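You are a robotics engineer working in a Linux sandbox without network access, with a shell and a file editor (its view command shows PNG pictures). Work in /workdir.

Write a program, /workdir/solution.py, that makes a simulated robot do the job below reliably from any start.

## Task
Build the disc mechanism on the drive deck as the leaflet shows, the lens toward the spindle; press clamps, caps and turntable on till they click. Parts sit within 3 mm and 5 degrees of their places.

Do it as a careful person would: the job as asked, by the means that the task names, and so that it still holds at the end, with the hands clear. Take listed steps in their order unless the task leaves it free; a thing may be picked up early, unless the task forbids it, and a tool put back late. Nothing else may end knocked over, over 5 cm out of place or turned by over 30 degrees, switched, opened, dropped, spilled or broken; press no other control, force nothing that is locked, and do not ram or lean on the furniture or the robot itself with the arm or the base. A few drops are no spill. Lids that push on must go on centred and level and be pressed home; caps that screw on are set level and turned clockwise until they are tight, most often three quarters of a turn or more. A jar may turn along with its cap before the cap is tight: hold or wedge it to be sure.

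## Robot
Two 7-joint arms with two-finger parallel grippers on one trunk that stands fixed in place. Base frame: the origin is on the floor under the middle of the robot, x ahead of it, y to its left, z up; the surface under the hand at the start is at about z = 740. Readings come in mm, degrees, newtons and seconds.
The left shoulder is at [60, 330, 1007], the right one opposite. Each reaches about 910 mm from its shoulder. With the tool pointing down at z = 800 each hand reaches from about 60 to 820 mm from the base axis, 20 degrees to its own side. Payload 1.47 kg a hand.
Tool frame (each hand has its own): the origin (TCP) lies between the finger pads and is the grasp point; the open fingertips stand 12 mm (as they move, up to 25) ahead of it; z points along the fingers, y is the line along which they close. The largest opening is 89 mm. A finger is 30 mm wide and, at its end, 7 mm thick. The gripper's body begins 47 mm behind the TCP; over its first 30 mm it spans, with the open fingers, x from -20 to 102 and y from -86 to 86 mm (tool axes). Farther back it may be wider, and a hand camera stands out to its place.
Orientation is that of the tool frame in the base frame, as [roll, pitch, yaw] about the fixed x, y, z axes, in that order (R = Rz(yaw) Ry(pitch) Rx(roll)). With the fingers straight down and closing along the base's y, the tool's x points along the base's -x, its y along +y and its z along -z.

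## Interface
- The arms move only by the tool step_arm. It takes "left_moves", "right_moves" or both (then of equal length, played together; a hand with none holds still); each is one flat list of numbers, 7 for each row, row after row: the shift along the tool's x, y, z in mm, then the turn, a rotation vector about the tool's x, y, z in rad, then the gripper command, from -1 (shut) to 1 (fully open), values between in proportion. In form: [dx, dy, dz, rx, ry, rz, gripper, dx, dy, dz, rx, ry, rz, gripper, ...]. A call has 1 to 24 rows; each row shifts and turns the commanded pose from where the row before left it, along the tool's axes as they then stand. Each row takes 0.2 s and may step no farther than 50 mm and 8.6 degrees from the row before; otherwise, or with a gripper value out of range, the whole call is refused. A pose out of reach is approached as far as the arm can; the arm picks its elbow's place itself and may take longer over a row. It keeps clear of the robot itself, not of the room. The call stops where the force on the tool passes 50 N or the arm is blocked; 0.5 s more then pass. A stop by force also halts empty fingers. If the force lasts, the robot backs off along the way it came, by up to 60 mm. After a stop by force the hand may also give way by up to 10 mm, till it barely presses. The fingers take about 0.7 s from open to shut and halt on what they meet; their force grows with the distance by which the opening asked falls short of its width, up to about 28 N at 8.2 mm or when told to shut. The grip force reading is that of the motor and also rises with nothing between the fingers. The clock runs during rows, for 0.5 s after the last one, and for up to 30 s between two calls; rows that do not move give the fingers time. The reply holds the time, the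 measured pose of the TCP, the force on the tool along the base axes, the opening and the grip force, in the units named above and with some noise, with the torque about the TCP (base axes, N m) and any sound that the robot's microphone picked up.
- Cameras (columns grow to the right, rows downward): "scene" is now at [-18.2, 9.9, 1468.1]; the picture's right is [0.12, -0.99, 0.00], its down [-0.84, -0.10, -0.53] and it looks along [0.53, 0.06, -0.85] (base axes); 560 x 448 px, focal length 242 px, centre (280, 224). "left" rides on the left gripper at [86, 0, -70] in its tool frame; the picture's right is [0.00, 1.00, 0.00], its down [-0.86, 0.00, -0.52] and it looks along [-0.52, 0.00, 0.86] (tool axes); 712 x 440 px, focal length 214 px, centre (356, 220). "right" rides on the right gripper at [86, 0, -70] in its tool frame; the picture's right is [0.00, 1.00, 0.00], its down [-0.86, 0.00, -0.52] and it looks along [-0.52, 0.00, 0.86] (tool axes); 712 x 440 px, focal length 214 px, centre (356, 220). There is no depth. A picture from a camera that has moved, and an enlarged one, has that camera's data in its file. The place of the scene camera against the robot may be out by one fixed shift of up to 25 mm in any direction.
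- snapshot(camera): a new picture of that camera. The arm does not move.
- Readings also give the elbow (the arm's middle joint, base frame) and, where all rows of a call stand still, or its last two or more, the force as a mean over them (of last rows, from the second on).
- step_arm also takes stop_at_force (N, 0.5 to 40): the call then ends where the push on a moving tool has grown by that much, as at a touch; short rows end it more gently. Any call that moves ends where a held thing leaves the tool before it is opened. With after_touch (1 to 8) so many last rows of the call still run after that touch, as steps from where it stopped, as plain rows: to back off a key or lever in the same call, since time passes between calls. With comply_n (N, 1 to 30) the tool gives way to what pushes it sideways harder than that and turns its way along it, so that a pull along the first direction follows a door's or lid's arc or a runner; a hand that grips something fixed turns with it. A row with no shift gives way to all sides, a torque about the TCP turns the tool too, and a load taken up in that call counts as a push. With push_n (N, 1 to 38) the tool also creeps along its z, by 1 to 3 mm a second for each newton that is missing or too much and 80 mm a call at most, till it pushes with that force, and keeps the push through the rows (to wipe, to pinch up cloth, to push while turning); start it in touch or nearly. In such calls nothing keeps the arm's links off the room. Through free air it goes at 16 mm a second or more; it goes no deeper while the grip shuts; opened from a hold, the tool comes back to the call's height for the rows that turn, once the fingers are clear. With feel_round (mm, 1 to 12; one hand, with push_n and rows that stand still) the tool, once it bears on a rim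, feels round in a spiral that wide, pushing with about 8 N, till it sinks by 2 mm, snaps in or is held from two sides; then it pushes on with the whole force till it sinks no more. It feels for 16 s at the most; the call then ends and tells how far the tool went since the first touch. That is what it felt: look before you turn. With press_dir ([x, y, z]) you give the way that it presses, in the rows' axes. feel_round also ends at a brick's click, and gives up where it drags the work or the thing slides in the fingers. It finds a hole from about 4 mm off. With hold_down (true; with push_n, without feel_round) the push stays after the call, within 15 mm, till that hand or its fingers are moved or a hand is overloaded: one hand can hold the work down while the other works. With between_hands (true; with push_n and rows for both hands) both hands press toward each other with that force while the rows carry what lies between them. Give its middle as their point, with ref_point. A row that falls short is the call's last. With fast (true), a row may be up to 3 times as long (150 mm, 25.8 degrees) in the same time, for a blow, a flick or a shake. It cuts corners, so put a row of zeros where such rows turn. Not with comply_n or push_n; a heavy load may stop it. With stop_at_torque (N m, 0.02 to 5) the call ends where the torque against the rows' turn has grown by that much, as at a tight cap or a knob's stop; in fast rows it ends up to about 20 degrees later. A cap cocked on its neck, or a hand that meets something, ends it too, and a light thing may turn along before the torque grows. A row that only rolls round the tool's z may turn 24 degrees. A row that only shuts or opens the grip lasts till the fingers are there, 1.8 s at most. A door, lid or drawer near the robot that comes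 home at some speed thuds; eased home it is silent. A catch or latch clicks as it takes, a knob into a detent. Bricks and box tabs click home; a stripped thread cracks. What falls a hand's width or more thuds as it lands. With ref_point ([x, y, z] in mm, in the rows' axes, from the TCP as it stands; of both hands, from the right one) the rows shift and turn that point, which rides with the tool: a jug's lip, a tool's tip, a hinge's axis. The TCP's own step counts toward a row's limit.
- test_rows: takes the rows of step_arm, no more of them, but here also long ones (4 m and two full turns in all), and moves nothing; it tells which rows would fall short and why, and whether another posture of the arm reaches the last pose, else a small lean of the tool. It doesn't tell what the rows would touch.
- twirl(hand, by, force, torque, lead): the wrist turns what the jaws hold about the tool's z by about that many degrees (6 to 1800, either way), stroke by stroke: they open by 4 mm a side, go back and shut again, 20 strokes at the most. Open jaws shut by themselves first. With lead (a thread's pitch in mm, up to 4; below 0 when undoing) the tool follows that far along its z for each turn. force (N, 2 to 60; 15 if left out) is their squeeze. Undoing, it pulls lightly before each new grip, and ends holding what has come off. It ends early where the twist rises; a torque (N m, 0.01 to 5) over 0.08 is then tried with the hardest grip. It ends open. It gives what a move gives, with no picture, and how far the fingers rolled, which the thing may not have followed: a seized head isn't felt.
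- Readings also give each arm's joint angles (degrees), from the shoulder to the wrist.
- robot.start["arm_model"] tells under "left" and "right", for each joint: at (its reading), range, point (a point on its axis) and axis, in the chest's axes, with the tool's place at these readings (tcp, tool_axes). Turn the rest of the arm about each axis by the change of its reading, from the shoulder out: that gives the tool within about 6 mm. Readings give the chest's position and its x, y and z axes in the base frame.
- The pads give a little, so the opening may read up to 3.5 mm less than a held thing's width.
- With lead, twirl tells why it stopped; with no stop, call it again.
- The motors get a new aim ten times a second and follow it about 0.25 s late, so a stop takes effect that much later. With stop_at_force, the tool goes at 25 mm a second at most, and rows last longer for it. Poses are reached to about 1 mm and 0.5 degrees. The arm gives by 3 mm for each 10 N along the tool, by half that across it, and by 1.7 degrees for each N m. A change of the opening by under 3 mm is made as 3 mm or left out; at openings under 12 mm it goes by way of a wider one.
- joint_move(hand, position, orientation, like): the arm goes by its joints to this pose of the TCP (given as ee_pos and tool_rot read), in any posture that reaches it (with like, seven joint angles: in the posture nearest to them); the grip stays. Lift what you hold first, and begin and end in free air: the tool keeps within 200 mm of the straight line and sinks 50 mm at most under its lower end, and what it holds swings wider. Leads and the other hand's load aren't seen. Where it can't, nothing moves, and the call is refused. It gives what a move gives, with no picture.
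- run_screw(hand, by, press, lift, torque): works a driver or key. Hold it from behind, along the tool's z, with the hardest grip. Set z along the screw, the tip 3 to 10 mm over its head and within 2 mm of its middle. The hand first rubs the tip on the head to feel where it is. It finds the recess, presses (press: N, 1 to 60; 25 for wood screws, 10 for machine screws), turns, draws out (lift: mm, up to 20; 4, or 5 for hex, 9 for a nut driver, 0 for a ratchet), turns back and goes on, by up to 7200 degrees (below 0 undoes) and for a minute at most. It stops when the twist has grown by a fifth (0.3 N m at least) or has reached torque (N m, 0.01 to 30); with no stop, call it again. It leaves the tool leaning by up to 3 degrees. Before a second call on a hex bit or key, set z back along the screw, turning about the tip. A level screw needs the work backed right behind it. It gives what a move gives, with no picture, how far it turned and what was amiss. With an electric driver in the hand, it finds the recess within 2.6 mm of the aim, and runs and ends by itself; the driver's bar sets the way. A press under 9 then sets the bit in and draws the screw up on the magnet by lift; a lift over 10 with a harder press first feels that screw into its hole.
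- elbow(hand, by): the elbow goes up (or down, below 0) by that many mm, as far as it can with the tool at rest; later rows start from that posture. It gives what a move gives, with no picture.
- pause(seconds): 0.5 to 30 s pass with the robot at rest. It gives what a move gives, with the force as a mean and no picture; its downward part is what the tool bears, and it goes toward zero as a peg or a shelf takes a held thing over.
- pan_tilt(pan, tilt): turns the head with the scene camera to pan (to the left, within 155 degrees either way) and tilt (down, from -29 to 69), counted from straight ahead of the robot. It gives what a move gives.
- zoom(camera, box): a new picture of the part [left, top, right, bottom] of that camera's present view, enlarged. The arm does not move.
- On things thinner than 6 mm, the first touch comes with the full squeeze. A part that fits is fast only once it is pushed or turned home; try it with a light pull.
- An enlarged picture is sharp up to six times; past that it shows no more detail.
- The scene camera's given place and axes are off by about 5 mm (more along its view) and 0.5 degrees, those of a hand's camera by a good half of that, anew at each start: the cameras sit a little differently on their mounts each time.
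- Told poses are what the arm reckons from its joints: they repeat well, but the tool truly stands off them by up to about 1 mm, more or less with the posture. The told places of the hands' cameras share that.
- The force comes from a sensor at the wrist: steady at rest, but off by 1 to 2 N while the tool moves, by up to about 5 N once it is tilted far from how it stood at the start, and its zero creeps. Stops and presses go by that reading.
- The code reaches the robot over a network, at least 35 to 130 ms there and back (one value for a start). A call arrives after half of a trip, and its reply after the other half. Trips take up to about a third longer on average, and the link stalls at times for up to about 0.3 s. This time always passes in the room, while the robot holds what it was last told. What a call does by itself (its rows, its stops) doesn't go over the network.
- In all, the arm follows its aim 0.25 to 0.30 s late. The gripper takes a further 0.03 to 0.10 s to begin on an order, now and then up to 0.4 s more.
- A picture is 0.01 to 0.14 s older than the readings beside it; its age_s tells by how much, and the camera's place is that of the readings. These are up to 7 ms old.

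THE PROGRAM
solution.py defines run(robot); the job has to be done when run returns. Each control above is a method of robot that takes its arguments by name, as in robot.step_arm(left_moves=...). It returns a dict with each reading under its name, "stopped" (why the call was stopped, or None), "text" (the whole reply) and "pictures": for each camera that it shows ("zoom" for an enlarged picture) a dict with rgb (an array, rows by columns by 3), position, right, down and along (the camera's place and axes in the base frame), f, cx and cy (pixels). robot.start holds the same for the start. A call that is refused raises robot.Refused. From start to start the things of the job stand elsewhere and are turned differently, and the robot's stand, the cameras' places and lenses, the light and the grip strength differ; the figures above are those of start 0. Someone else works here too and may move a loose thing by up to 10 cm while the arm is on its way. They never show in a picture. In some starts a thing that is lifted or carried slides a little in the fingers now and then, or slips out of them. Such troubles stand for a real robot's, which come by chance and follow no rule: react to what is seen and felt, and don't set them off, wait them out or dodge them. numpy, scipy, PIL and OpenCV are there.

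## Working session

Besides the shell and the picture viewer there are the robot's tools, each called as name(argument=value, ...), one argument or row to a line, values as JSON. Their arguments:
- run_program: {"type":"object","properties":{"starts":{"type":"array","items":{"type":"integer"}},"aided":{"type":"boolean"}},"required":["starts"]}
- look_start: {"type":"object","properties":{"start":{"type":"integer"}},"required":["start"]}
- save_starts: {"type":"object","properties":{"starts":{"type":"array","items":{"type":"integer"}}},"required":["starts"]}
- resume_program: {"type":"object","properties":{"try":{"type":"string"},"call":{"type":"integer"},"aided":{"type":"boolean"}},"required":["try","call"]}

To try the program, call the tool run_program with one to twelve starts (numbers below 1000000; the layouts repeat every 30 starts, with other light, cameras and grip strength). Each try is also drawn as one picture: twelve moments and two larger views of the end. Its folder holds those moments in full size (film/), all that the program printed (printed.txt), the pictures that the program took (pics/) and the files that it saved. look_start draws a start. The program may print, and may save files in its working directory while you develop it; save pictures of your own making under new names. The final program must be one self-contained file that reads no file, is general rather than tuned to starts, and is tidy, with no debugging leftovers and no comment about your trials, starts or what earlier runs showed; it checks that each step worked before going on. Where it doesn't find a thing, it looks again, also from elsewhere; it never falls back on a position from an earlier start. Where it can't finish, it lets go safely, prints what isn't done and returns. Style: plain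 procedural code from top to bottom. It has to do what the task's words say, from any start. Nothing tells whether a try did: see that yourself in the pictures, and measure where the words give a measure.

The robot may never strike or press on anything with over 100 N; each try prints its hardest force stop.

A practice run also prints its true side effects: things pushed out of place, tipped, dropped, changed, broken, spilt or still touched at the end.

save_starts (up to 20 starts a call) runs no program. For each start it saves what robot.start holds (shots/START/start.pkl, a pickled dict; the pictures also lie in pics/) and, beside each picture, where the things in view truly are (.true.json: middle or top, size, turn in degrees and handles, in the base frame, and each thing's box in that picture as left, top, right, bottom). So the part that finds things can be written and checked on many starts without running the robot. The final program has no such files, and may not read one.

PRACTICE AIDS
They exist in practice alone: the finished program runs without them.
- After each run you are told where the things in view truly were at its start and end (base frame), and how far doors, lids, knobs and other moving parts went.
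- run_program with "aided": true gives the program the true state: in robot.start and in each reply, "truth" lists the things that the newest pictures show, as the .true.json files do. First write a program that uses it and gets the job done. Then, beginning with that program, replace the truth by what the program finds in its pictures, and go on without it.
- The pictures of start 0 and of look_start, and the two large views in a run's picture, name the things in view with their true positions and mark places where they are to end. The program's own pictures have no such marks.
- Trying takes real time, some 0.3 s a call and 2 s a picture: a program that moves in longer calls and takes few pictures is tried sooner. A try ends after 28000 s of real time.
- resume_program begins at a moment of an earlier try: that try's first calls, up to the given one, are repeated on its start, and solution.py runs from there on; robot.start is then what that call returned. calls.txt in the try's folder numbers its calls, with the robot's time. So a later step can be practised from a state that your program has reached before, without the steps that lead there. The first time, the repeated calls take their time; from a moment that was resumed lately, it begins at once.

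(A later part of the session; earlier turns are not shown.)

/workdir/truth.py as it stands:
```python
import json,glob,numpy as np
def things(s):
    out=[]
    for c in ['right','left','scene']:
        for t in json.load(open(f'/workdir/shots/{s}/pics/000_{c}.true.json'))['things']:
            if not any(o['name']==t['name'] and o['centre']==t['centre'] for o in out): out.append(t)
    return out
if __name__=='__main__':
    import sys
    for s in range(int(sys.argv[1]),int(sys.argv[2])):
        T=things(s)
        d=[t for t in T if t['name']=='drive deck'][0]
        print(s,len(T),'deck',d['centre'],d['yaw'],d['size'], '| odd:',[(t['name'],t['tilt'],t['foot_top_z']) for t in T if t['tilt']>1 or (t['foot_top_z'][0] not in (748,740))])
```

```bash
cd /workdir && cat src/h_plan.py
```

```text
# ---------------------------------------------------------------- choosing grips

def finger_room(tool, gaps, but):
    """The room that the fingers have at these openings, at the pose and on the way in to it."""
    points = np.vstack([finger_points(gap) for gap in gaps])
    points = place(tool, np.vstack([points, *[finger_points(max(gaps))[::2] - back * Z for back in (14, 30)]]))
    return room_for(points, things(but), 6), over_ground(points)


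def strain(hand, tool, but):
    """How awkward the pose is for the arm; inf where it has no room or cannot reach."""
    if not within_reach(hand, tool, but) or not within_reach(hand, raised(tool @ shift(z=-25), 30), but):
        return np.inf
    joints = posture(hand, tool)
    return abs(joints[6]) / 150 + abs(joints[4]) / 40 + max(0, 55 - joints[3]) / 8


def over_origin(height, width, aside, pitch):
    """The tool over the origin, moved aside and pitched about its lower corner, which is at this height."""
    corner = -15 * np.sign(pitch)
    return shift(aside, 0, height) @ DOWN @ shift(x=corner) @ turn(Y, pitch) @ shift(-corner, 0, -tip_ahead(width))


def upright_grips(kind):
    """The grips from above, each with the tool's pose in the part's frame; pitched ones reach nearer and farther."""
    upright, grips = turn(Y, -90) if kind == 'rail' else np.eye(4), []
    for rank, (width, height, yaws) in enumerate(HOLDS[kind]):
        ways = [(7, 0), (11.5, 0)] + ([(20, 0), (30, 0), (40, 0)] if width == RAIL_WIDTH else [(8, -10), (10, -20)])
        ways = [(0, 0)] + [(side * aside, side * pitch) for aside, pitch in ways for side in (-1, 1)]
        grips += [SimpleNamespace(tool=upright @ turn(Z, degrees) @ over_origin(height, width, aside, pitch),
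                                  width=width, cost=abs(aside) / 3 + abs(pitch) / 5 + 5 * rank)
                  for degrees in yaws for aside, pitch in ways]
    return grips


def crossings(kind, frame):
    """Where fingers can close across a part that lies anyhow: direction, width and height along its axis."""
    if kind == 'rail':
        found = [(frame[:3, 2], RAIL_LENGTH, 0)]
    elif kind == 'clamp':
        found = [(frame[:3, 1], 50, 2), (frame[:3, 1], 12, 9), (frame[:3, 2], 14, 7), (frame[:3, 0], 9, 5)]
    elif kind == 'pickup':
        found = [(frame[:3, 0], 28, 9), (frame[:3, 1], 52, 10)]
    else:
        widest, hold = max(SHAPES[kind].cones, key=lambda cone: cone[2] + cone[4]), HOLDS[kind][0]
        places = [(2 * widest[2], (widest[3] + widest[5]) / 2)] + [(hold[0], hold[1] + 5)] * int(hold[0] < 2 * widest[2])
        on_end = abs(frame[2, 2]) > 0.99
        across = frame[:3, 0] if on_end else unit(np.cross(frame[:3, 2], Z))
        found = [(turn(frame[:3, 2], degrees)[:3, :3] @ across, *spot)
                 for degrees in range(0, 180, 30 if on_end else 180) for spot in places]
    return [(side * across, width, height) for across, width, height in found for side in (-1, 1) if abs(across[2]) < 0.5]


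def deepest(tool, width, obstacles, margin):
    """How far, up to 7 mm, the fingers can go on from this pose and stay this much over the ground."""
    fingers, depth = np.vstack([finger_points(width)[::3], finger_points(width + 5)]), 7
    while depth > 0:
        points = place(tool @ shift(z=depth), fingers)
        lack = -over_ground(points - margin * Z)
        lack = lack if lack > 0 else 1 - room_for(place(tool @ shift(z=depth), finger_points(width + 5)), obstacles, 2)
        if lack <= 0:
            break
        depth -= max(lack, 0.3)
    return depth


def righting_grips(part, frame):
    """Grips across a part that leans or lies on its side or head, such that tilting the tool stands it up."""
    kind, grips = part.kind, []
    obstacles = [(SHAPES[kind], frame)] + things(part)
    for across, width, height in crossings(kind, frame):
        forward = unit(np.cross(across, -Z))
        above = pose(place(frame, height * Z), np.column_stack([forward, across, np.cross(forward, across)]))
        for pitch, aside in [(0, 13.5), (0, -13.5), (15, 11.5), *product((0, -15, -30), (11.5, 8, 0, -8, -11.5))]:
            tool = above @ turn(Y, pitch) @ shift(aside, 0, -tip_ahead(width))
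            depth = deepest(tool, width, obstacles, 0.3 if kind == 'rail' else 1.2)
            if depth > (1 if kind == 'rail' else 2):
                grip = SimpleNamespace(tool=inverse(frame) @ tool @ shift(z=depth), width=width)
                grip.cost = (setting_down(kind, inverse(grip.tool), width)[0] + 4 / depth
                             + (abs(aside) / 8 if kind != 'clamp' else 20 / width) + 4 * (abs(aside) > 12))
                grips.append(grip)
    return grips


def setting_down(kind, held, width):
    """How to set down a part that is held in this pose, as nearly upright as the hand can tilt without dropping it.

    Gives the cost of the tilt and drop that are left, and the tool's pose over a spot at the origin.
    """
    points, found = place(held, SHAPES[kind].points), []
    for pitch in range(-30, 61, 5):
        tool = DOWN @ turn(Y, pitch)
        up = tool[2, :3]
        lowest_finger, lowest_part = (finger_points(width) @ up).min(), (points @ up).min()
        tilt = abs(angle(held[:3, 2], up) - 90 * (kind == 'rail'))
        found.append((tilt / 5 + 1.5 * max(0, lowest_part - lowest_finger) + abs(pitch) / 200,
                      shift(*-middle_of(kind, tool @ held)[:2], -min(lowest_finger, lowest_part)) @ tool))
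    return min(found, key=lambda entry: entry[0])


def seat_poses(kind, seat):
    """All the poses in which the part is home, in the deck's frame."""
    yaws = {'pickup': [0], 'rail': [0, 180], 'clamp': [0, 180]}.get(kind, ALL_ROUND)
    return [pose(seat[:3, 3]) @ turn(Z, degrees) @ pose(axes=seat[:3, :3]) for degrees in yaws]


def release_pose(home, width):
    """Where the part is let go: fingers on a rail's ends have to stay over the stops of its grooves."""
    return raised(home, 4.2 if width == RAIL_LENGTH else 0)


def release_gap(width):
    return max(width + 5, 12.5)


def drop_gap(width):
    return min(width + 12, FULL_GAP)


def best_seating(hand, part, seat, grip):
    """The cost of setting the part in with this grip, and the part's pose on the deck for that."""
    found = []
    for home in seat_poses(part.kind, seat):
        key = (hand, *(home @ grip.tool)[:3].round(2).ravel())
        if key not in cell.seatings:
            tool = cell.deck @ release_pose(home, grip.width) @ grip.tool
            room = finger_room(tool, (grip.width, release_gap(grip.width)), part)[0]
            cell.seatings[key] = 6 / (room + 5 * (grip.width == RAIL_LENGTH)) + strain(hand, tool, part) if room > 0.4 else np.inf
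        found.append((cell.seatings[key], home))
    return min(found, key=lambda entry: entry[0])


def best_taking(hand, part, tool, width):
    """The cost of taking the part with the tool in this pose, and the opening to come down with."""
    found = []
    for spare in (12, 8, 5):
        opening = min(max(width + spare, 12.5), FULL_GAP)
        room, height = finger_room(tool, (width, opening), part)
        if room > 0.8 and height > (-0.9 if part.kind == 'rail' else 0.3):
            found.append((8 / room + (16 / spare if width > 4 else spare / 4), opening))
    if not found:
        return np.inf, None
    return min(found)[0] + strain(hand, tool, part), min(found)[1]


def past_trouble(part, hand, tool):
    """The cost that earlier failures lay on this hand, and on grips like this one."""
    return sum(1.5 + 3 * (angle(tool[:3, 1], failed[:3, 1]) < 25) for failed_hand, failed in part.failed if failed_hand == hand)


def choose_grip(part, frame, seat):
    """The best way to take the part from this pose: straight to its seat, or else to set it down better first."""
    upright = [grip for grip in upright_grips(part.kind) if (frame @ grip.tool)[2, 2] < -0.75]
    best = SimpleNamespace(cost=np.inf)
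    for direct in (True, False) if seat is not None else (False,):
        detour = 0 if direct else 12
        grips = upright + ([] if direct or best.cost < detour else righting_grips(part, frame))
        for grip, hand in product(sorted(grips, key=lambda grip: grip.cost), HANDS):
            tool = frame @ grip.tool
            cost = detour + grip.cost + cell.arms[hand].parked + past_trouble(part, hand, tool)
            if cost + 3.5 > best.cost or np.linalg.norm(from_shoulder(hand, tool[:3, 3])[:2]) > 820:
                continue
            seating, home = best_seating(hand, part, seat, grip) if direct else (1, None)
            taking, opening = best_taking(hand, part, tool, grip.width) if cost + seating + 2.5 < best.cost else (np.inf, None)
            if cost + seating + taking < best.cost:
                best = SimpleNamespace(cost=cost + seating + taking, hand=hand, tool=grip.tool, width=grip.width,
                                       opening=opening, home=home)
    return best if best.cost < np.inf else None


def free_spots(hand, part, held, width):
    """Poses of the tool, each with its strain, that set the part down on free places of the mat, near and roomy ones first."""
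    over_spot, tried = setting_down(part.kind, held, width)[1], []
    spots = place(cell.mat, np.mgrid[-130:131:10, -350:351:10, 0:1].reshape(3, -1).T)
    room = np.min([distances(model, place(inverse(frame), spots + 5 * Z)) for model, frame in things(part)], axis=0)
    for index in np.argsort(np.linalg.norm(spots - part.frame[:3, 3], axis=1) - 10 * np.minimum(room, 60)):
        if room[index] > SHAPES[part.kind].radius + 6 and all(np.linalg.norm(spots[index] - spot) > 35 for spot in tried):
            tried.append(spots[index])
            tools = [pose(spots[index]) @ turn(Z, degrees) @ over_spot for degrees in ALL_ROUND]
            rated = [(strain(hand, tool, part), tool) for tool in tools if finger_room(tool, (width, drop_gap(width)), part)[0] > 4]
            rated = sorted((entry for entry in rated if entry[0] < np.inf), key=lambda entry: entry[0])
            while rated:
                yield rated[0]
                rated = [entry for entry in rated if angle(entry[1][:3, 1], rated[0][1][:3, 1]) > 80]


def best_spots(hand, part, held, width, seat):
    """Poses of the tool that set the part down such that it is well taken again, the best first."""
    found, onward = [], {}
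    for cost, tool in free_spots(hand, part, held, width):
        frame = landed(part.kind, tool @ held)
        key = tuple(frame[:3, 0 if part.kind in ('clamp', 'pickup') else 2:].round(1).ravel())
        if key not in onward:
            onward[key] = choose_grip(part, frame, seat)
        if onward[key]:
            found.append((cost + onward[key].cost, tool))
        if len(found) > 2 and min(entry[0] for entry in found) < 12 + len(onward):
            break
    return [tool for _, tool in sorted(found, key=lambda entry: entry[0])]


def landed(kind, frame):
    """Where a part that is let go in this pose should come to lie."""
    axis = frame[:3, 2]
    resting = aligning(axis, axis * (Z if abs(axis[2]) > 0.7 else 1 - Z)) @ frame
    if kind == 'rail':
        resting = aligning(resting[:3, 0], -Z) @ resting
    return set_on(SHAPES[kind], resting, middle_of(kind, frame), MAT_Z)
```

```bash
cd /workdir && cat src/i_handle.py src/z_run.py src/devtail.py build.py
```

```text
# ---------------------------------------------------------------- handling the parts

SLIDES = [(0, 0, 0), (0, 4, 0), (0, 8, 0), (0, -4, 0), (4, 0, 0), (-4, 0, 0), (8, 0, 0), (-8, 0, 0),
          (0, 0, 12), (0, 0, -12), (0, 0, 25), (0, 0, -25)]  # how a part may have moved in the fingers: x, z and pitch


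def still_held(hand):
    arm = cell.arms[hand]
    return max(arm.width - 4.5, 0.7) < finger_gap(hand) < arm.width + 3


def feel_round(hand):
    """Push straight down, feeling round for the seat, and ease off again."""
    arm = cell.arms[hand]
    play(hand, [arm.aim] * 5, push_n=12, press_dir=(-arm.aim[2, :3]).tolist(), feel_round=4)
    reached = tool_pose(hand)
    arm.aim = raised(reached, -GIVE * tool_force(hand)[2])
    move(hand, reached)


def press(hand, most):
    """Press straight down, harder and harder up to this force or till it clicks, and ease off again."""
    arm, start = cell.arms[hand], tool_pose(hand)
    for _ in range(14):
        force = tool_force(hand)
        if cell.clicked or force[2] > most - 1 or np.linalg.norm(offset(tool_pose(hand), start)[:3]) > 5:
            break
        play(hand, [pose(GIVE * np.r_[force[:2] / 2, -min(7, most - force[2])]) @ arm.aim] * 2)
        note('pressing', offset(tool_pose(hand), start), tool_force(hand))
    note('pressed', most, tool_pose(hand)[2, 3], tool_force(hand), cell.clicked)
    move(hand, tool_pose(hand))


def let_go(hand, gap, back):
    """Open the fingers and draw them away along this direction."""
    arm = cell.arms[hand]
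    set_opening(hand, gap)
    arm.holds = None
    move(hand, pose(32 * back) @ arm.aim, 10)
    arm.aim = tool_pose(hand)


def take(part, plan):
    """Come down on the part, grip it and lift it. Tells whether it is in the fingers."""
    hand, arm, model = plan.hand, cell.arms[plan.hand], SHAPES[part.kind]
    set_opening(hand, plan.opening)
    if not travel(hand, part.frame @ plan.tool @ shift(z=-30)):
        note('no way to the part')
        return False
    hold_still()
    view = look(hand, middle_of(part.kind, part.frame), model.radius + 8)
    frame, support = fit([view], model, part.frame, (1.4, 1, 0.7, 0.5, 0.3), (part.frame, firmness((1.5, 1.5, 0.05), 0.3)))
    note('last look', support, offset(frame, part.frame))
    keep('last', [view], kind=part.kind, frame=frame)
    if support < 0.3 - 0.04 * len(part.failed):
        return False
    part.frame = pose(frame[:3, 3], part.frame[:3, :3])
    goal = part.frame @ plan.tool
    settle(hand, goal @ shift(z=-20))
    unloaded = tool_force(hand)[2]
    move(hand, arm.aim @ shift(z=20), 5, stop_at_force=6)
    note('down', offset(tool_pose(hand), goal), tool_force(hand))
    if place(inverse(tool_pose(hand)), goal[:3, 3])[2] > 1.8:
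        move(hand, arm.aim @ shift(z=-30))
        return False
    pinching = plan.width == RAIL_WIDTH and over_ground(place(goal, finger_points(RAIL_WIDTH))) < 1
    for _ in range(8 * pinching):  # a rail's sides are caught only with the fingertips on the ground
        if tool_force(hand)[2] - unloaded < 5:
            move(hand, arm.aim @ shift(z=0.8))
    arm.grip = pose(place(inverse(tool_pose(hand)), goal[:3, 3]) * [1, 0, 1]) @ inverse(plan.tool)
    arm.holds, arm.width, arm.taken_at = part, plan.width, goal
    set_opening(hand, 0)
    note('gripped', finger_gap(hand), cell.reading[hand + '_finger_force'], tool_force(hand))
    part.lifted |= still_held(hand)
    if not still_held(hand) and part.failed:
        write_off(part)
    elif still_held(hand) and move(hand, raised(arm.aim, 26), 7) and still_held(hand):
        return True
    let_go(hand, plan.opening, -goal[:3, 2])
    return False


def set_down(hand, part, tools):
    """Set the held part down from the first of these tool poses that works, or else where it was taken."""
    arm = cell.arms[hand]
    for tool in tools[:4] + [arm.taken_at]:
        note('set down', tool, posture(hand, tool))
        if travel(hand, raised(tool, 15)):
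            move(hand, raised(tool, -3), 3, stop_at_force=3)
            note('touch', offset(tool_pose(hand), tool), tool_force(hand))
        if not still_held(hand) or np.linalg.norm(offset(tool_pose(hand), tool)[:3]) < 8:
            break
    else:
        move(hand, raised(arm.aim, TABLE_Z - arm.aim[2, 3]), 5, stop_at_force=3)
    move(hand, raised(arm.aim, 0.7))
    part.frame = landed(part.kind, tool_pose(hand) @ arm.grip)
    let_go(hand, drop_gap(arm.width), Z)


def sight_in_hand(hand, part):
    """Measure how the part sits in the fingers, where it may have slid. Tells whether it was made out."""
    arm, model, tool = cell.arms[hand], SHAPES[part.kind], tool_pose(hand)
    view = look(hand, middle_of(part.kind, tool @ arm.grip), model.radius + 12)
    pad = shift(z=tip_ahead(arm.width) - 4)
    found = [fit_rail(view, tool @ arm.grip)] if arm.width == RAIL_WIDTH else []
    for x, z, pitch in SLIDES * (arm.width != RAIL_WIDTH):
        guess = tool @ shift(x, 0, z) @ pad @ turn(Y, pitch) @ inverse(pad) @ arm.grip
        frame, support = fit([view], model, guess, known=(guess, firmness((2, 0.5, 0.5), (0.1, 2, 0.1), tool[:3, :3])))
        found.append((frame, support - 0.08 * bool(found)))
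    frame, support = max(found, key=lambda entry: entry[1])
    note('in hand', [found[0][1], support], offset(inverse(tool) @ frame, arm.grip))
    keep('held', [view], kind=part.kind, frame=frame)
    if support > 0.3:
        arm.grip = inverse(tool) @ frame
    part.frame = tool @ arm.grip
    return support > 0.3


def sight_deck(hand, point):
    """Look at the deck, closest round the point, and follow its drift. Gives the views and its pose in them, or None."""
    middle = place(cell.deck, 20 * Z)
    views = [look(hand, point, 55), look(hand, middle, 125)]
    deck, support = deck_in_views(views, cell.deck)
    if support < 0.55:
        guesses = [cell.deck @ turn(Z, degrees) for degrees in range(-5, 6)]
        rough = best_slide([charted(views[1], middle, 190, 0.8)], DECK, guesses, 20)[1]
        deck, support = max((deck, support), deck_in_views(views, rough), key=lambda entry: entry[1])
    note('deck', support, offset(deck, cell.deck))
    keep('deck', views, deck=deck)
    cell.deck_seen = support > 0.45
    if cell.deck_seen:
        put_deck(deck)
    return views, deck if cell.deck_seen else None


def line_up(hand, part, home, entry):
    """Bring the held part just over its place on the deck. Gives the tool's pose with the part home, or None."""
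    arm = cell.arms[hand]
    hold_still()
    if not still_held(hand) or not sight_in_hand(hand, part):
        return None
    deck = sight_deck(hand, place(cell.deck, home[:3, 3]))[1]
    if deck is None:
        return None
    held = release_pose(home, arm.width) @ inverse(arm.grip)
    if angle(held[:3, 2], -Z) > 28 or finger_room(cell.deck @ held, (arm.width,), part)[0] < -0.7:
        return None
    return deck @ held if settle(hand, raised(deck @ held, entry + 2.5)) else None


def lower(hand, goal, slack):
    """Lower the held part onto its seat, feeling round where it stands on a rim. Tells whether it is down."""
    arm = cell.arms[hand]

    def height():
        return tool_pose(hand)[2, 3] - goal[2, 3]

    move(hand, raised(arm.aim, -height() - 2), 3, stop_at_force=6)
    note('lowered', offset(tool_pose(hand), goal), tool_force(hand))
    if height() > slack and still_held(hand):
        feel_round(hand)
        note('felt', offset(tool_pose(hand), goal))
    return height() < slack + 0.5 and np.linalg.norm(offset(tool_pose(hand), goal)[:2]) < 4.5


def sits(hand, part, home):
    """Look whether the part sits in its place on the deck, and not on top of it."""
    hold_still()
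    views, deck = sight_deck(hand, place(cell.deck, home[:3, 3]))
    if deck is None:
        return False
    if part.kind == 'rail':
        found = [fit_rail(views[0], deck @ home)]
    else:
        guesses = [raised(deck @ home, height) for height in (0, 3, 6)]
        found = [fit(views, SHAPES[part.kind], guess, (1.4, 1, 0.7, 0.5, 0.3), (guess, firmness(0.5, 1))) for guess in guesses]
    frame, support = found[0]
    error = offset(frame, deck @ home)
    note('sits', [entry[1] for entry in found], error)
    keep('placed', views[:1], kind=part.kind, frame=frame)
    higher = any(rival > support + 0.05 and np.linalg.norm(offset(pose_found, frame)[:3]) > 2 for pose_found, rival in found)
    return support > 0.35 and not higher and np.linalg.norm(error[:3]) < 2.3 and np.linalg.norm(error[3:]) < np.radians(3)


def press_on_top(hand, part):
    """Press the part home with the tips of the shut fingers, harder and harder till it clicks."""
    top = place(part.frame, SHAPES[part.kind].high * Z)
    tools = [pose(top) @ turn(Z, heading(cell.arms[hand].aim) + 180 + degrees) @ over_origin(0, 0, aside, pitch)
             for aside, pitch in ((0, 0), (-14, 12)) for degrees in sorted(range(-150, 181, 30), key=abs)]
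    for hand, tool in product((hand, other(hand)), tools):
        if strain(hand, tool, part) < np.inf and finger_room(tool, (0,), part)[0] > 1 and travel(hand, raised(tool, 10)):
            set_opening(hand, 0)
            settle(hand, raised(tool, 8))
            move(hand, raised(cell.arms[hand].aim, -10), 3, stop_at_force=5)
            press(hand, 44)
            let_go(hand, 0, Z)
            return


def set_in(hand, part, home, entry):
    """Carry the held part to its place, lower it, press it if it clicks, and let go. Tells whether it sits."""
    arm = cell.arms[hand]
    if not travel(hand, raised(cell.deck @ release_pose(home, arm.width), entry + 10) @ inverse(arm.grip)):
        note('no way to the seat')
        return False
    for _ in range(2):
        goal = line_up(hand, part, home, entry)
        if goal is None:
            return False
        if lower(hand, goal, 2.2 if part.kind in CLICKS else 1.5) or cell.clicked:
            break
        move(hand, raised(arm.aim, goal[2, 3] + entry + 10 - arm.aim[2, 3]), 5)
    else:
        return False
    if part.kind in CLICKS and still_held(hand) and not cell.clicked:
        press(hand, 18)
    in_place = still_held(hand)
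    let_go(hand, release_gap(arm.width), Z)
    part.frame = cell.deck @ home
    if part.kind not in CLICKS:
        return sits(hand, part, home)
    if in_place and not cell.clicked:
        press_on_top(hand, part)
    return cell.clicked


def carry(part, plan, seat, entry):
    """Take the part by this plan, to its seat or to a better place. Tells whether it sits."""
    hand, arm, tried = plan.hand, cell.arms[plan.hand], (plan.hand, part.frame @ plan.tool)
    note('plan', hand, plan.cost, plan.opening, plan.home is not None, part.frame @ plan.tool)
    spots = best_spots(hand, part, inverse(plan.tool), plan.width, seat) if plan.home is None else None
    if spots == [] or not take(part, plan):
        part.failed.append(tried)
        return False
    if plan.home is not None:
        if set_in(hand, part, plan.home, entry):
            part.seat = plan.home
            return True
        part.failed.append(tried)
    if arm.holds and still_held(hand):
        set_down(hand, part, spots or best_spots(hand, part, arm.grip, arm.width, seat))
    elif arm.holds:
        note('LOST', tool_pose(hand))
        part.frame, arm.holds = landed(part.kind, tool_pose(hand) @ arm.grip), None
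    if on_deck(middle_of(part.kind, part.frame) + 25 * Z) and not on_deck(middle_of(part.kind, part.frame)):
        part.frame = raised(part.frame, 25)
    return False


def found_home(part, seat):
    """The seat's pose in which the part was last seen to lie, pressed home or not; None if it lies elsewhere."""
    local = inverse(cell.deck) @ part.frame
    for home in seat_poses(part.kind, seat):
        turned = max(angle(local[:3, axis], home[:3, axis]) for axis in ((1, 2) if part.kind in ('clamp', 'pickup') else (2,)))
        away = offset(local, home)
        if np.linalg.norm(away[:2]) < 2 and (away[2] < 4 and turned < 9 if part.kind in CLICKS else away[2] < 1.5 and turned < 3):
            return home
    return None


def make_room(hand, part):
    """Take the nearest loose part away from one that the fingers cannot get at."""
    def apart(neighbour):
        return room_for(place(part.frame, SHAPES[part.kind].points), [(SHAPES[neighbour.kind], neighbour.frame)], 60)

    loose = [neighbour for neighbour in cell.parts if neighbour is not part and neighbour.seat is None and neighbour.frame is not None]
    for neighbour in sorted(loose, key=apart)[:1]:
        if apart(neighbour) < 45 and examine(hand, neighbour, cell.arms[hand].aim):
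            plan = choose_grip(neighbour, neighbour.frame, None)
            if plan:
                carry(neighbour, plan, None, 0)


def next_part(kind):
    """The loose part of this kind to go for: one that lies on the deck, or else one that has given little trouble."""
    def rank(part):
        return (1, 0) if part.frame is None else (-int(on_deck(middle_of(kind, part.frame))), len(part.failed) // 4)
    return min((part for part in cell.parts if part.kind == kind and part.seat is None), key=rank)


def assemble(kind, seat, entry):
    """Find a part of this kind and put it in its seat, trying anew after a mishap. Tells whether it sits."""
    cell.clicked, cell.seatings = False, {}
    for attempt in range(16):
        if not cell.deck_seen and not get_bearings():
            return False
        part = next_part(kind)
        if part.frame is None:
            search_for(HANDS[0], part, None)
        if part.frame is None:
            return False
        position, plan = middle_of(kind, part.frame), choose_grip(part, part.frame, seat)
        hand, facing = (plan.hand, part.frame @ plan.tool) if plan else (HANDS[int(position[1] < 0)], DOWN)
        if attempt % 4 == 3:
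            identify(views_round(hand, position), True)
        if part.frame is not None and not examine(hand, part, facing):
            write_off(part)
        if part.frame is None:
            search_for(hand, part, position)
            continue
        home = found_home(part, seat)
        if home is not None and kind in CLICKS and not cell.clicked:
            press_on_top(hand, part)
        if home is not None and (cell.clicked or kind not in CLICKS):
            part.seat = home
            return True
        plan = choose_grip(part, part.frame, seat)
        if plan is None:
            note('no plan')
            make_room(hand, part)
        elif carry(part, plan, seat, entry):
            return True
    return False


# ---------------------------------------------------------------- the job

def begin(robot):
    cell.robot, cell.reading, cell.clicked = robot, robot.start, False
    cell.mat, cell.deck, cell.leaflet, cell.deck_seen = None, None, None, False
    cell.arms, cell.seatings = {}, {}
    cell.blanks, cell.leads = {kind: [] for kind in SHAPES}, {kind: [] for kind in SHAPES}
    cell.parts = [SimpleNamespace(kind=kind, frame=None, seat=None, lifted=False, faint=0, failed=[]) for kind, _, _ in STEPS]
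    chest = pose(robot.start['chest position'], np.array(robot.start['chest axes']).T)
    for hand in HANDS:
        model = robot.start['arm_model'][hand]
        cell.arms[hand] = SimpleNamespace(
            chest=chest, joints=np.radians(model['at']), points=np.array(model['point']), axes=unit(np.array(model['axis'])),
            tool=pose(model['tcp'], np.array(model['tool_axes']).T), aim=tool_pose(hand), opening=FULL_GAP, parked=False,
            mount=np.eye(4), sightings=[], white=np.ones(3), holds=None, grip=None, width=0, taken_at=None)


def both_views():
    hold_still()
    return [hand_view(hand, cell.robot.snapshot(camera=hand)['pictures'][hand]) for hand in HANDS]


def get_bearings():
    """Find mat, leaflet and deck, looking again from further out till each hand has made out the deck."""
    views = both_views()
    if cell.mat is None:
        find_mat(views)
    for outward in (0, 12, -12):
        for hand in HANDS[::-1]:
            move(hand, raised(cell.arms[hand].aim, max(0, 900 - cell.arms[hand].aim[2, 3])))
            swing_clear(hand, READY + outward * np.array([0, 1, 0, -1, 0, 0, 1]))
            cell.arms[hand].parked = False
        views += both_views()
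        keep('overview', views)
        if find_mat(views):
            find_leaflet(views)
            find_deck(views)
            cell.deck_seen = any([study_deck(hand) for hand in HANDS])
        if cell.deck_seen:
            break
    return cell.deck_seen


def survey():
    """Look the table over with both hands, to place mat and leaflet exactly and to find the parts."""
    views = [hiding(view, [(DECK_BLOCK, cell.deck)]) for hand in HANDS[::-1] for view in sweep(hand)]
    cell.mat = fit(views, MAT_TOP, cell.mat, (6, 4, 3, 2, 1.5, 1, 0.7), lying_flat(cell.mat))[0]
    cell.leaflet = fit(views, LEAFLET, cell.leaflet, (6, 4, 3, 2, 1.5, 1), lying_flat(cell.leaflet, 5))[0]
    if views:
        identify(views, False)


def build(steps):
    """Do the steps in their order. Gives those that are left undone."""
    for index, (kind, seat, entry) in enumerate(steps):
        keep('step', [])
        done = assemble(kind, seat, entry)
        note('STEP', kind, done)
        if not done:
            return steps[index:]
    return []


def run(robot):
    begin(robot)
    undone = STEPS
    if get_bearings():
        survey()
        undone = build(STEPS)
    for hand in HANDS:
        park(hand)
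    print('Not fitted: ' + ', '.join(kind for kind, _, _ in undone) if undone else 'The mechanism is built.')


import pickle as _pk, time as _tm, copy as _cp, os as _os
_T0 = _tm.time(); _N = [0]
def _fmt(a):
    if isinstance(a, (float, np.floating)): return '%.2f' % a
    if isinstance(a, np.ndarray) and a.shape == (4, 4): return 'pose(%s z%s h%.1f)' % (_fmt(a[:3, 3]), _fmt(a[:3, 2]), heading(a))
    if isinstance(a, np.ndarray) and a.shape == (6,): return '[%s | %s]' % (' '.join('%.2f' % v for v in a[:3]), ' '.join('%.2f' % v for v in np.degrees(a[3:])))
    if isinstance(a, (np.ndarray, list, tuple)): return '[' + ' '.join(_fmt(v) for v in a) + ']'
    return str(a)
def note(*args):
    with open('log.txt', 'a') as f: f.write('%.0f/c%d/k%d ' % (_tm.time() - _T0, _CALLS[0], _N[0]) + ' '.join(_fmt(a) for a in args) + '\n')
def keep(tag, views, **extra):
    vs = [SimpleNamespace(**{**vars(v), 'blurred': {}, 'rgb': cv2.imencode('.jpg', v.rgb, [cv2.IMWRITE_JPEG_QUALITY, 96, cv2.IMWRITE_JPEG_SAMPLING_FACTOR, cv2.IMWRITE_JPEG_SAMPLING_FACTOR_444])[1]}) for v in views]
    state = {k: v for k, v in vars(cell).items() if k not in ('robot', 'reading')}
    state['reading'] = {k: v for k, v in cell.reading.items() if k != 'pictures'}
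    _N[0] += 1
    _os.makedirs('keep', exist_ok=True)
    _pk.dump(dict(tag=tag, views=vs, state=state, call=_CALLS[0], **extra), open('keep/%03d_%s.pkl' % (_N[0], tag), 'wb'))
class _Spy:
    """logs every call that stops or says something unusual"""
    def __init__(self, robot): self._r = robot; self.start = robot.start; self.Refused = robot.Refused
    def __getattr__(self, name):
        f = getattr(self._r, name)
        def call(**k):
            _CALLS[0] += 1
            try: r = f(**k)
            except self._r.Refused as e:
                note('  !refused', name, str(e)[:300]); raise
            if name not in ('zoom', 'snapshot'):
                extra = [l for l in r['text'].splitlines() if l.strip() and not l.startswith(('clock', 'left_', 'right_', 'chest', 'head pan', 'stops so far', 'stopped')) and 'joints allow' not in l]
                if r.get('stopped') or extra: note('  !call %d' % _CALLS[0], name, str(r.get('stopped')).split('; the commanded')[0].replace('the force on the tool changed by as much as was asked', 'touch'), ' / '.join(extra)[:400])
            if r.get('truth'): _TRUTH[:] = r['truth']
            return r
        return call
_CALLS = [0]; _TRUTH = []
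_begin = begin
def begin(robot): _begin(_Spy(robot))
"""build.py [dev|final]: concatenate src into solution.py. note()/keep() lines are dev-only."""
import glob,sys,re
mode=sys.argv[1] if len(sys.argv)>1 else 'dev'
s=''.join(open(f).read() for f in sorted(glob.glob('/workdir/src/[a-z]_*.py')))
if mode=='dev':
    s+=open('/workdir/src/devtail.py').read()
    for extra in sys.argv[2:]: s+='\n'+open(extra).read()
else:
    s=''.join(l for l in s.splitlines(True) if not re.match(r'\s*(note|keep)\(',l))
open('/workdir/solution.py','w').write(s)
compile(s,'solution.py','exec')
```

```bash
cd /workdir && cat x2.py && cat runs/023_*/log.txt | head -80; cat sub.py devutil.py t5.py
```

```text
def restore_from(robot,f):
    begin(robot); d=_pk.load(open(f,'rb')); d['state'].pop('reading')
    vars(cell).update(d['state']); return d
def run(robot):
    d=restore_from(robot,'/workdir/runs/020_start18/keep/034_last.pkl')
    h='right'; arm=cell.arms[h]; arm.aim=tool_pose(h); arm.opening=0.0
    part=min((p for p in cell.parts if p.kind=='rail'),key=lambda p:np.linalg.norm(p.frame[:3,3]-arm.aim[:3,3]))
    move(h,raised(arm.aim,-25.5),5); let_go(h,87,Z)
    def truepose():
        r=cell.robot.snapshot(camera=h); r=cell.robot.snapshot(camera='scene') if not r.get('truth') else r
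    for trial,P in enumerate([10,4,16]*5):
        if not examine(h,part,arm.aim):
            pos=part.frame[:3,3]; write_off(part); search_for(h,part,pos)
            if part.frame is None or not examine(h,part,arm.aim): break
        gs=[g for g in upright_grips('rail') if g.width==75 and g.cost==5]
        g=min(gs,key=lambda g:strain(h,part.frame@g.tool,part)); goal=part.frame@g.tool
        if finger_room(goal,(75,84),part)[0]<0.5: note('no room'); break
        set_opening(h,84); travel(h,goal@shift(z=-20)); settle(h,goal@shift(z=-20)); f0=tool_force(h)[2]
        move(h,arm.aim@shift(z=19.8+0.3*P),5); f1=tool_force(h)[2]
        set_opening(h,0); f2=tool_force(h)[2]; z=tool_pose(h)[2,3]-goal[2,3]
        move(h,raised(goal,40),7)
        keep('x',[look(h,place(tool_pose(h),[0,y,15]),10) for y in (-34,34)])
        a=arm.aim; b=pose([470,-270,805])@turn(Z,heading(a)+180+40)@DOWN; n=0
        while n<8 and finger_gap(h)>70:
            swing(h,posture(h,b if n%2==0 else a)); n+=1
        note('TRIAL',P,f1-f0,f2-f0,z,'swings',n,'gap',finger_gap(h))
        keep('x',[look(h,place(tool_pose(h),[0,y,15]),10) for y in (-34,34)])
        if finger_gap(h)>70:
            move(h,raised(goal,0.5),5); let_go(h,87,Z)
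        else: part.frame=landed('rail',tool_pose(h)@inverse(g.tool)); set_opening(h,87)
12/c9/k1 examine rail 5.61 0.32 1.00 pose([713.65 -236.89 748.96] z[0.59 0.80 -0.01] h-126.1) [-0.12 -0.41 -0.95 | -0.34 0.25 -0.51] 0
14/c9/k1 examine rail 5.61 0.32 1.00 pose([713.65 -236.89 748.96] z[0.59 0.80 -0.01] h-126.1) [-0.12 -0.41 -0.95 | -0.34 0.25 -0.51] 1200
56/c25/k2 TRIAL 10 0.00 4.20 0.15 swings 8 gap 75.10
67/c36/k4 examine rail 5.79 0.20 1.00 pose([712.59 -236.01 748.49] z[0.59 0.81 -0.01] h-126.1) [-0.32 0.09 -1.41 | -0.56 0.41 -0.34] 0
69/c36/k4 examine rail 5.79 0.20 1.00 pose([712.59 -236.01 748.49] z[0.59 0.81 -0.01] h-126.1) [-0.32 0.09 -1.41 | -0.56 0.41 -0.34] 1200
89/c41/k5 candidate rail 4.17 pose([712.61 -236.32 749.90] z[0.59 0.81 0.00] h54.0) False
89/c41/k5 candidate rail 3.86 pose([595.02 -373.33 749.90] z[-0.41 0.91 0.00] h114.0) True
89/c41/k5 searched rail pose([712.61 -236.32 749.90] z[0.59 0.81 0.00] h54.0)
103/c47/k6 examine rail 5.72 0.32 1.00 pose([712.68 -236.09 748.19] z[0.59 0.80 -0.03] h-126.2) [-0.76 -0.60 -1.71 | -1.29 0.94 -0.37] 0
105/c47/k6 examine rail 5.72 0.32 1.00 pose([712.68 -236.09 748.19] z[0.59 0.80 -0.03] h-126.2) [-0.76 -0.60 -1.71 | -1.29 0.94 -0.37] 1200
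147/c67/k7 TRIAL 4 0.10 2.00 -0.05 swings 8 gap 75.10
158/c78/k9 examine rail 5.66 0.44 1.00 pose([713.23 -235.98 749.22] z[0.59 0.81 -0.02] h-125.9) [-0.39 -0.78 -0.68 | -0.75 0.54 0.18] 0
197/c98/k10 TRIAL 16 2.30 3.80 0.15 swings 8 gap 75.10
209/c109/k12 examine rail 5.60 0.45 1.00 pose([713.10 -236.15 748.90] z[0.57 0.82 0.00] h55.8) [-0.20 -0.01 -1.01 | 0.11 -0.07 -1.43] 0
247/c125/k13 TRIAL 10 0.10 6.20 0.05 swings 8 gap 75.10
259/c136/k15 examine rail 5.91 0.40 1.00 pose([711.32 -234.50 749.09] z[0.57 0.82 -0.01] h-126.0) [-1.07 -0.76 -0.82 | -0.25 0.19 1.03] 0
261/c136/k15 examine rail 6.32 0.40 1.00 pose([711.25 -234.54 748.96] z[0.57 0.82 -0.00] h-35.2) [-0.30 0.04 -0.05 | 1.10 -0.77 -0.61] 1200
273/c142/k15   !call 142 step_arm stopped in row 4 (right hand): the held thing left the tool 
274/c144/k16 TRIAL 4 0.20 14.00 10.48 swings 0 gap 0.00
282/c154/k18 examine rail 5.67 0.46 1.00 pose([713.73 -235.22 749.24] z[0.57 0.82 -0.00] h-123.1) [-0.08 -0.54 -0.66 | -0.21 0.13 -1.44] 0
320/c170/k19 TRIAL 16 1.90 6.10 -0.15 swings 8 gap 75.10
330/c181/k21 examine rail 5.97 0.43 1.00 pose([712.91 -234.94 748.89] z[0.55 0.83 0.00] h55.9) [0.02 -0.29 -1.01 | 0.11 -0.07 -0.62] 0
370/c201/k22 TRIAL 10 0.10 3.10 0.15 swings 8 gap 75.10
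381/c212/k24 examine rail 6.02 0.35 1.00 pose([711.94 -234.61 749.08] z[0.56 0.83 -0.01] h-123.5) [-0.26 -0.27 -0.82 | -0.64 0.41 -1.03] 0
383/c212/k24 examine rail 6.02 0.35 1.00 pose([711.94 -234.61 749.08] z[0.56 0.83 -0.01] h-123.5) [-0.26 -0.27 -0.82 | -0.64 0.41 -1.03] 1200
421/c232/k25 TRIAL 4 0.10 2.00 -0.05 swings 8 gap 75.10
432/c243/k27 examine rail 6.08 0.29 1.00 pose([711.77 -234.78 748.91] z[0.56 0.83 -0.00] h-122.8) [-0.09 -0.16 -0.99 | -0.17 0.11 -1.26] 0
435/c243/k27 examine rail 6.08 0.29 1.00 pose([711.77 -234.78 748.91] z[0.56 0.83 -0.00] h-122.8) [-0.09 -0.16 -0.99 | -0.17 0.11 -1.26] 1200
477/c259/k28 TRIAL 16 1.80 8.10 0.05 swings 8 gap 75.10
488/c270/k30 examine rail 6.03 0.32 1.00 pose([711.43 -234.18 749.08] z[0.55 0.84 -0.00] h-123.2) [-0.44 -0.29 -0.82 | -0.13 0.08 -0.21] 0
491/c270/k30 examine rail 6.03 0.32 1.00 pose([711.43 -234.18 749.08] z[0.55 0.84 -0.00] h-123.2) [-0.44 -0.29 -0.82 | -0.13 0.08 -0.21] 1200
531/c287/k31 TRIAL 10 0.00 5.50 -0.15 swings 8 gap 75.10
543/c298/k33 examine rail 5.85 0.28 1.00 pose([711.52 -233.76 748.93] z[0.56 0.83 -0.02] h-123.5) [-0.80 -1.24 -0.97 | -1.00 0.65 -1.03] 0
545/c298/k33 examine rail 5.85 0.28 1.00 pose([711.52 -233.76 748.93] z[0.56 0.83 -0.02] h-123.5) [-0.80 -1.24 -0.97 | -1.00 0.65 -1.03] 1200
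587/c318/k34 TRIAL 4 0.20 2.20 0.15 swings 8 gap 75.10
599/c329/k36 examine rail 5.72 0.42 1.00 pose([711.84 -233.86 749.20] z[0.55 0.83 -0.01] h-123.3) [0.34 -0.00 -0.71 | -0.62 0.41 -0.69] 0
638/c349/k37 TRIAL 16 1.90 5.00 0.15 swings 8 gap 75.10
651/c360/k39 examine rail 6.12 0.49 1.00 pose([711.88 -233.75 749.08] z[0.55 0.83 -0.00] h-123.0) [-0.05 -0.59 -0.83 | -0.18 0.11 -0.44] 0
688/c376/k40 TRIAL 10 0.20 4.10 0.15 swings 8 gap 75.10
700/c387/k42 examine rail 6.04 0.39 1.00 pose([711.09 -233.18 748.80] z[0.54 0.84 -0.00] h-123.1) [0.71 0.61 -1.10 | -0.02 0.01 0.26] 0
702/c387/k42 examine rail 6.04 0.39 1.00 pose([711.09 -233.18 748.80] z[0.54 0.84 -0.00] h-123.1) [0.71 0.61 -1.10 | -0.02 0.01 0.26] 1200
743/c407/k43 TRIAL 4 -0.20 2.70 0.15 swings 8 gap 75.10
756/c418/k45 examine rail 6.25 0.40 1.00 pose([710.15 -232.91 749.06] z[0.53 0.85 -0.01] h-122.7) [0.52 0.43 -0.84 | -0.33 0.21 0.75] 0
759/c418/k45 examine rail 6.25 0.40 1.00 pose([710.15 -232.91 749.06] z[0.53 0.85 -0.01] h-122.7) [0.52 0.43 -0.84 | -0.33 0.21 0.75] 1200
800/c435/k46 TRIAL 16 2.70 4.80 -0.15 swings 8 gap 75.10
def sub(f,a,b):
    s=open('/workdir/src/'+f).read(); assert s.count(a)==1,(f,s.count(a),a); open('/workdir/src/'+f,'w').write(s.replace(a,b))
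def redo(f,name,new):
    """replace the top-level function `name` by the text"""
    import re
    s=open('/workdir/src/'+f).read(); i=s.index('def %s('%name); m=re.search(r'\n\n\n',s[i:]); j=i+m.end() if m else len(s)
    open('/workdir/src/'+f,'w').write(s[:i]+(new.strip('\n')+'\n\n\n' if new.strip() else '')+s[j:])
import json,glob,cv2,numpy as np,pickle,sys,os,time,types
def loadpic(f):
    d=json.load(open(f[:-4]+'.json'))
    d={k:(np.array(v) if isinstance(v,list) else v) for k,v in d.items()}
    d['rgb']=cv2.imread(f)[...,::-1].copy(); return d
def source():
    return ''.join(open(f).read() for f in sorted(glob.glob('/workdir/src/[a-z]_*.py')))
def load(g):
    for f in sorted(glob.glob('/workdir/src/[a-z]_*.py')): exec(compile(open(f).read(),f,'exec'),g)
load(globals())
def overlay(view,items,gain=1.0,reach=None,crop=None,size=None):
    im=np.clip(view.rgb.astype('f4')*gain,0,255).astype('u1').copy(); allp=[]
    for model,frame in items:
        e=edges_in_view(view,model,frame)
        if len(e)<1: continue
        px,_=project(view,place(frame,e[:,:3])); allp.append(px)
        q=match_edges(view,e,frame,reach)[3] if reach else np.ones(len(e))
        for p,w in zip(px,q): cv2.circle(im,(int(round(p[0]*16)),int(round(p[1]*16))),14,(255,0,255) if w<.4 else (0,255,0),-1,cv2.LINE_AA,4)
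    if crop and allp:
        p=np.vstack(allp); c=(p.min(0)+p.max(0))/2; h=(p.max(0)-p.min(0)).max()/2*crop+4
        s=size/(2*h); im=cv2.warpAffine(im,np.array([[s,0,size/2-s*c[0]],[0,s,size/2-s*c[1]]]),(size,size),flags=cv2.INTER_AREA if s<1 else cv2.INTER_CUBIC)
    elif crop: im=cv2.resize(im,(size,size))
    return im
def sheet(ims,cols,out='v/a.png',labels=None):
    H=max(i.shape[0] for i in ims); W=max(i.shape[1] for i in ims)
    ims=[np.pad(i,((0,H-i.shape[0]),(0,W-i.shape[1]),(0,0))) for i in ims]
    if labels:
        for i,l in zip(ims,labels): cv2.putText(i,str(l),(3,13),0,.42,(0,0,0),3); cv2.putText(i,str(l),(3,13),0,.42,(255,255,0),1)
    while len(ims)%cols: ims.append(np.zeros_like(ims[0]))
    cv2.imwrite('/workdir/'+out,np.vstack([np.hstack(ims[i:i+cols]) for i in range(0,len(ims),cols)])[...,::-1])
def edge_report(model,pairs,reaches=(1.,.6,.4,.25,.2),minq=.35):
    """per-edge offsets from (view, frame) pairs"""
    for e in edge_list(model.solids,model.marks,model.spacing):
        if len(e)<2: continue
        rnd=abs(e[0,3:]@e[-1,3:])<.9999
        c=e[:,:3].mean(0)
        if rnd: B=np.stack([np.tile(X,(len(e),1)),np.tile(Y,(len(e),1)),np.tile(Z,(len(e),1)),unit(e[:,:3]-c)],2)
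        else: B=np.tile(np.eye(3)[None],(len(e),1,1))
        vis=[]
        for v,f in pairs:
            eye=place(inverse(f),v.camera[:3,3])
            vis.append((cast(model,eye,e[:,:3]-eye).min(1)>1)&in_sight(v,place(f,e[:,:3])))
        x=np.zeros(B.shape[2]); Q=[]
        for r in reaches:
            N=np.eye(len(x))*.3; b=-x*.02; Q=[]
            for (v,f),m in zip(pairs,vis):
                if m.sum()<2: continue
                e2=e[m].copy(); e2[:,:3]+=B[m]@x
                P,n,d,q=match_edges(v,e2,f,r); J=np.einsum('ni,nij->nj',n@f[:3,:3],B[m])
                N+=J.T@(J*q[:,None]); b+=J.T@(q*d); Q.append(q)
            x+=np.linalg.solve(N,b)
        if Q and np.concatenate(Q).mean()>minq and len(np.concatenate(Q))>6:
            if rnd: r=np.linalg.norm(e[0,:3]-c); print('circ',np.r_[c,r].round(1),'->',(np.r_[c,r]+x).round(2),'q%.2f'%np.concatenate(Q).mean())
            else: print('line','xyz'[np.abs(e[0,3:]).argmax()],c.round(1),'->',(c+x).round(2),'q%.2f'%np.concatenate(Q).mean())
def alledges(m,eye): return np.vstack([m.edges,outline(m,eye)])
def param_fit(build,P,groups,reaches=(1.,.8,.6,.5,.4,.3,.25,.2,.15,.15),fixed=(),soft=1.0):
    """groups: list of dict(views, frame, known). P: dict of params"""
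    names=[k for k in P if k not in fixed]; P=dict(P); n=len(names)
    for r in reaches:
        M=build(SimpleNamespace(**P)); Ms=[build(SimpleNamespace(**{**P,k:P[k]+1e-5})) for k in names]
        N=np.eye(n+6*len(groups)); N[:n,:n]*=soft/r**2; b=np.zeros(len(N)); Q=[]
        for gi,g in enumerate(groups):
            f=g['frame']; sl=slice(n+6*gi,n+6*gi+6); N[sl,sl]=firmness(4*r,20*r)+g['known'][1]; b[sl]=g['known'][1]@offset(g['known'][0],f)
            for v in g['views']:
                eye=place(inverse(f),v.camera[:3,3]); e=alledges(M,eye)
                m=(cast(M,eye,e[:,:3]-eye).min(1)>1)&in_sight(v,place(f,e[:,:3]))&(np.abs((unit(e[:,:3]-eye)*e[:,3:]).sum(1))<.96)
                if m.sum()<4: continue
                pts,nr,d,q=match_edges(v,e[m],f,r); nl=nr@f[:3,:3]
                J=np.zeros((m.sum(),len(N)))
                for j,M2 in enumerate(Ms):
                    e2=alledges(M2,eye)
                    if e2.shape==e.shape:
                        dd=(e2[m,:3]-e[m,:3])/1e-5; dd[np.abs(dd).max(1)>50]=0; J[:,j]=(dd*nl).sum(1)
                J[:,sl]=np.c_[nr,np.cross(pts-f[:3,3],nr)]
                w=q/(.25+r)**2; N+=J.T@(J*w[:,None]); b+=J.T@(w*d); Q.append(q)
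        x=np.linalg.solve(N,b)
        for j,k in enumerate(names): P[k]+=x[j]
        for gi,g in enumerate(groups): g['frame']=nudged(g['frame'],x[n+6*gi:n+6*gi+6])
    print(' '.join(f'{k}={P[k]:.2f}' for k in P),'| q %.2f'%np.concatenate(Q).mean())
    return P,build(SimpleNamespace(**P))
def note(*a): pass
def keep(*a,**k): pass
def restore(f):
    d=pickle.load(open(f,'rb'))
    for v in d['views']: v.rgb=cv2.imdecode(v.rgb,1)
    vars(cell).update(d['state'])
    if 'leads' not in d['state']: cell.leads={k:[] for k in SHAPES}
    for p in getattr(cell,'parts',[]): vars(p).setdefault('faint',0)
    return d
def rundir(n): return glob.glob('/workdir/runs/%03d_*'%n)[0]
def kept(n,i): return restore(glob.glob(rundir(n)+'/keep/%03d_*'%i)[0])
def rdir(n,s=None): return glob.glob('/workdir/runs/%03d_start%s'%(n,'*' if s is None else s))[0]
def keeps(n,s=None,tag='*'): return sorted(glob.glob(rdir(n,s)+'/keep/*_%s.pkl'%tag))
def K(n,s,i): return restore(glob.glob(rdir(n,s)+'/keep/%03d_*'%i)[0])
def ray(v,px,frame=np.eye(4)):
    c=inverse(frame)@v.camera; return c[:3,3],unit(c[:3,:3]@np.r_[(np.array(px)-v.centre)/v.f,1])
def tri(rays):
    A=sum(np.eye(3)-np.outer(d,d) for o,d in rays); b=sum((np.eye(3)-np.outer(d,d))@o for o,d in rays); p=np.linalg.solve(A,b)
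    return p.round(1),[round(np.linalg.norm(np.cross(p-o,d)),1) for o,d in rays]
KIND={'silver spindle motor':'spindle motor','gold gear motor':'gear motor','large cream gear':'cream gear','white gear':'white gear','orange gear':'orange gear','small blue gear':'blue gear','steel guide rail':'rail','laser pickup':'pickup','red gear cap':'cap','green rail clamp':'clamp','black turntable':'turntable'}
from truth import things as true_things
TILES={2:11,**{s:12 for s in (7,8,10,11,13,15,16,17,18)}}
def tiles(s,n=None):
    vs=[]
    for f in keeps(n or TILES[s],s):
        if f.endswith('step.pkl'): break
        if f.endswith('tile.pkl'): vs+=restore(f)['views']
    return vs

def surveyed(n,s):
    vs=[hiding(v,[(DECK_BLOCK,cell.deck)]) for v in tiles(s,n)]
    cell.mat=fit(vs,MAT_TOP,cell.mat,(6,4,3,2,1.5,1,.7),lying_flat(cell.mat))[0]
    cell.leaflet,q=fit(vs,LEAFLET,cell.leaflet,(6,4,3,2,1.5,1),lying_flat(cell.leaflet,5))
    cell.leads={k:[] for k in SHAPES}; cell.blanks={k:[] for k in SHAPES}
    return vs
from devutil import *
import devutil
for a in sys.argv[1:]:
    n,s=map(int,a.split(':')); vs=tiles(s,n); cell.mat=fit([hiding(v,[(DECK_BLOCK,cell.deck)]) for v in vs],MAT_TOP,cell.mat,(6,4,3,2,1.5,1,.7),lying_flat(cell.mat))[0]; cell.leads={k:[] for k in SHAPES}; cell.blanks={k:[] for k in SHAPES}; t0=time.time(); T=true_things(s%30); log=[]
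    cell.parts=[SimpleNamespace(kind=KIND[t['name']],frame=None,seat=None) for t in T if t['name'] in KIND]
    devutil.note=lambda *a: log.append(a)
    identify(vs,False); out=[]
    for k in SHAPES:
        tr=[np.array(t['centre']) for t in T if KIND.get(t['name'])==k]
        r=[(a[2],0,min(np.linalg.norm(middle_of(k,a[3])-c) for c in tr),0,place(inverse(cell.mat),a[3][:3,3])[:2].round()) for a in log if a[0]=='candidate' and a[1]==k and not a[4]]
        good=[x for x in r if x[2]<16][:len(tr)]; bad=[x for x in r if x[2]>=16]
        out.append('%s %s|%s'%(k[:4],' '.join('%.1f'%x[0]+('(d%.0f)'%x[2] if x[2]>3 else '') for x in good),' '.join('%.1f'%x[0] for x in bad[:1]))+(' MISS' if len(good)<len(tr) else '')+(' WRONG %s'%bad[0][4] if bad and (len(good)<len(tr) or bad[0][0]>min(x[0] for x in good)) else ''))
    print(s,'%.0f s'%(time.time()-t0),'; '.join(o for o in out if o[:4] in ('spin','rail','whit','pick') or 'W' in o or 'M' in o))
```

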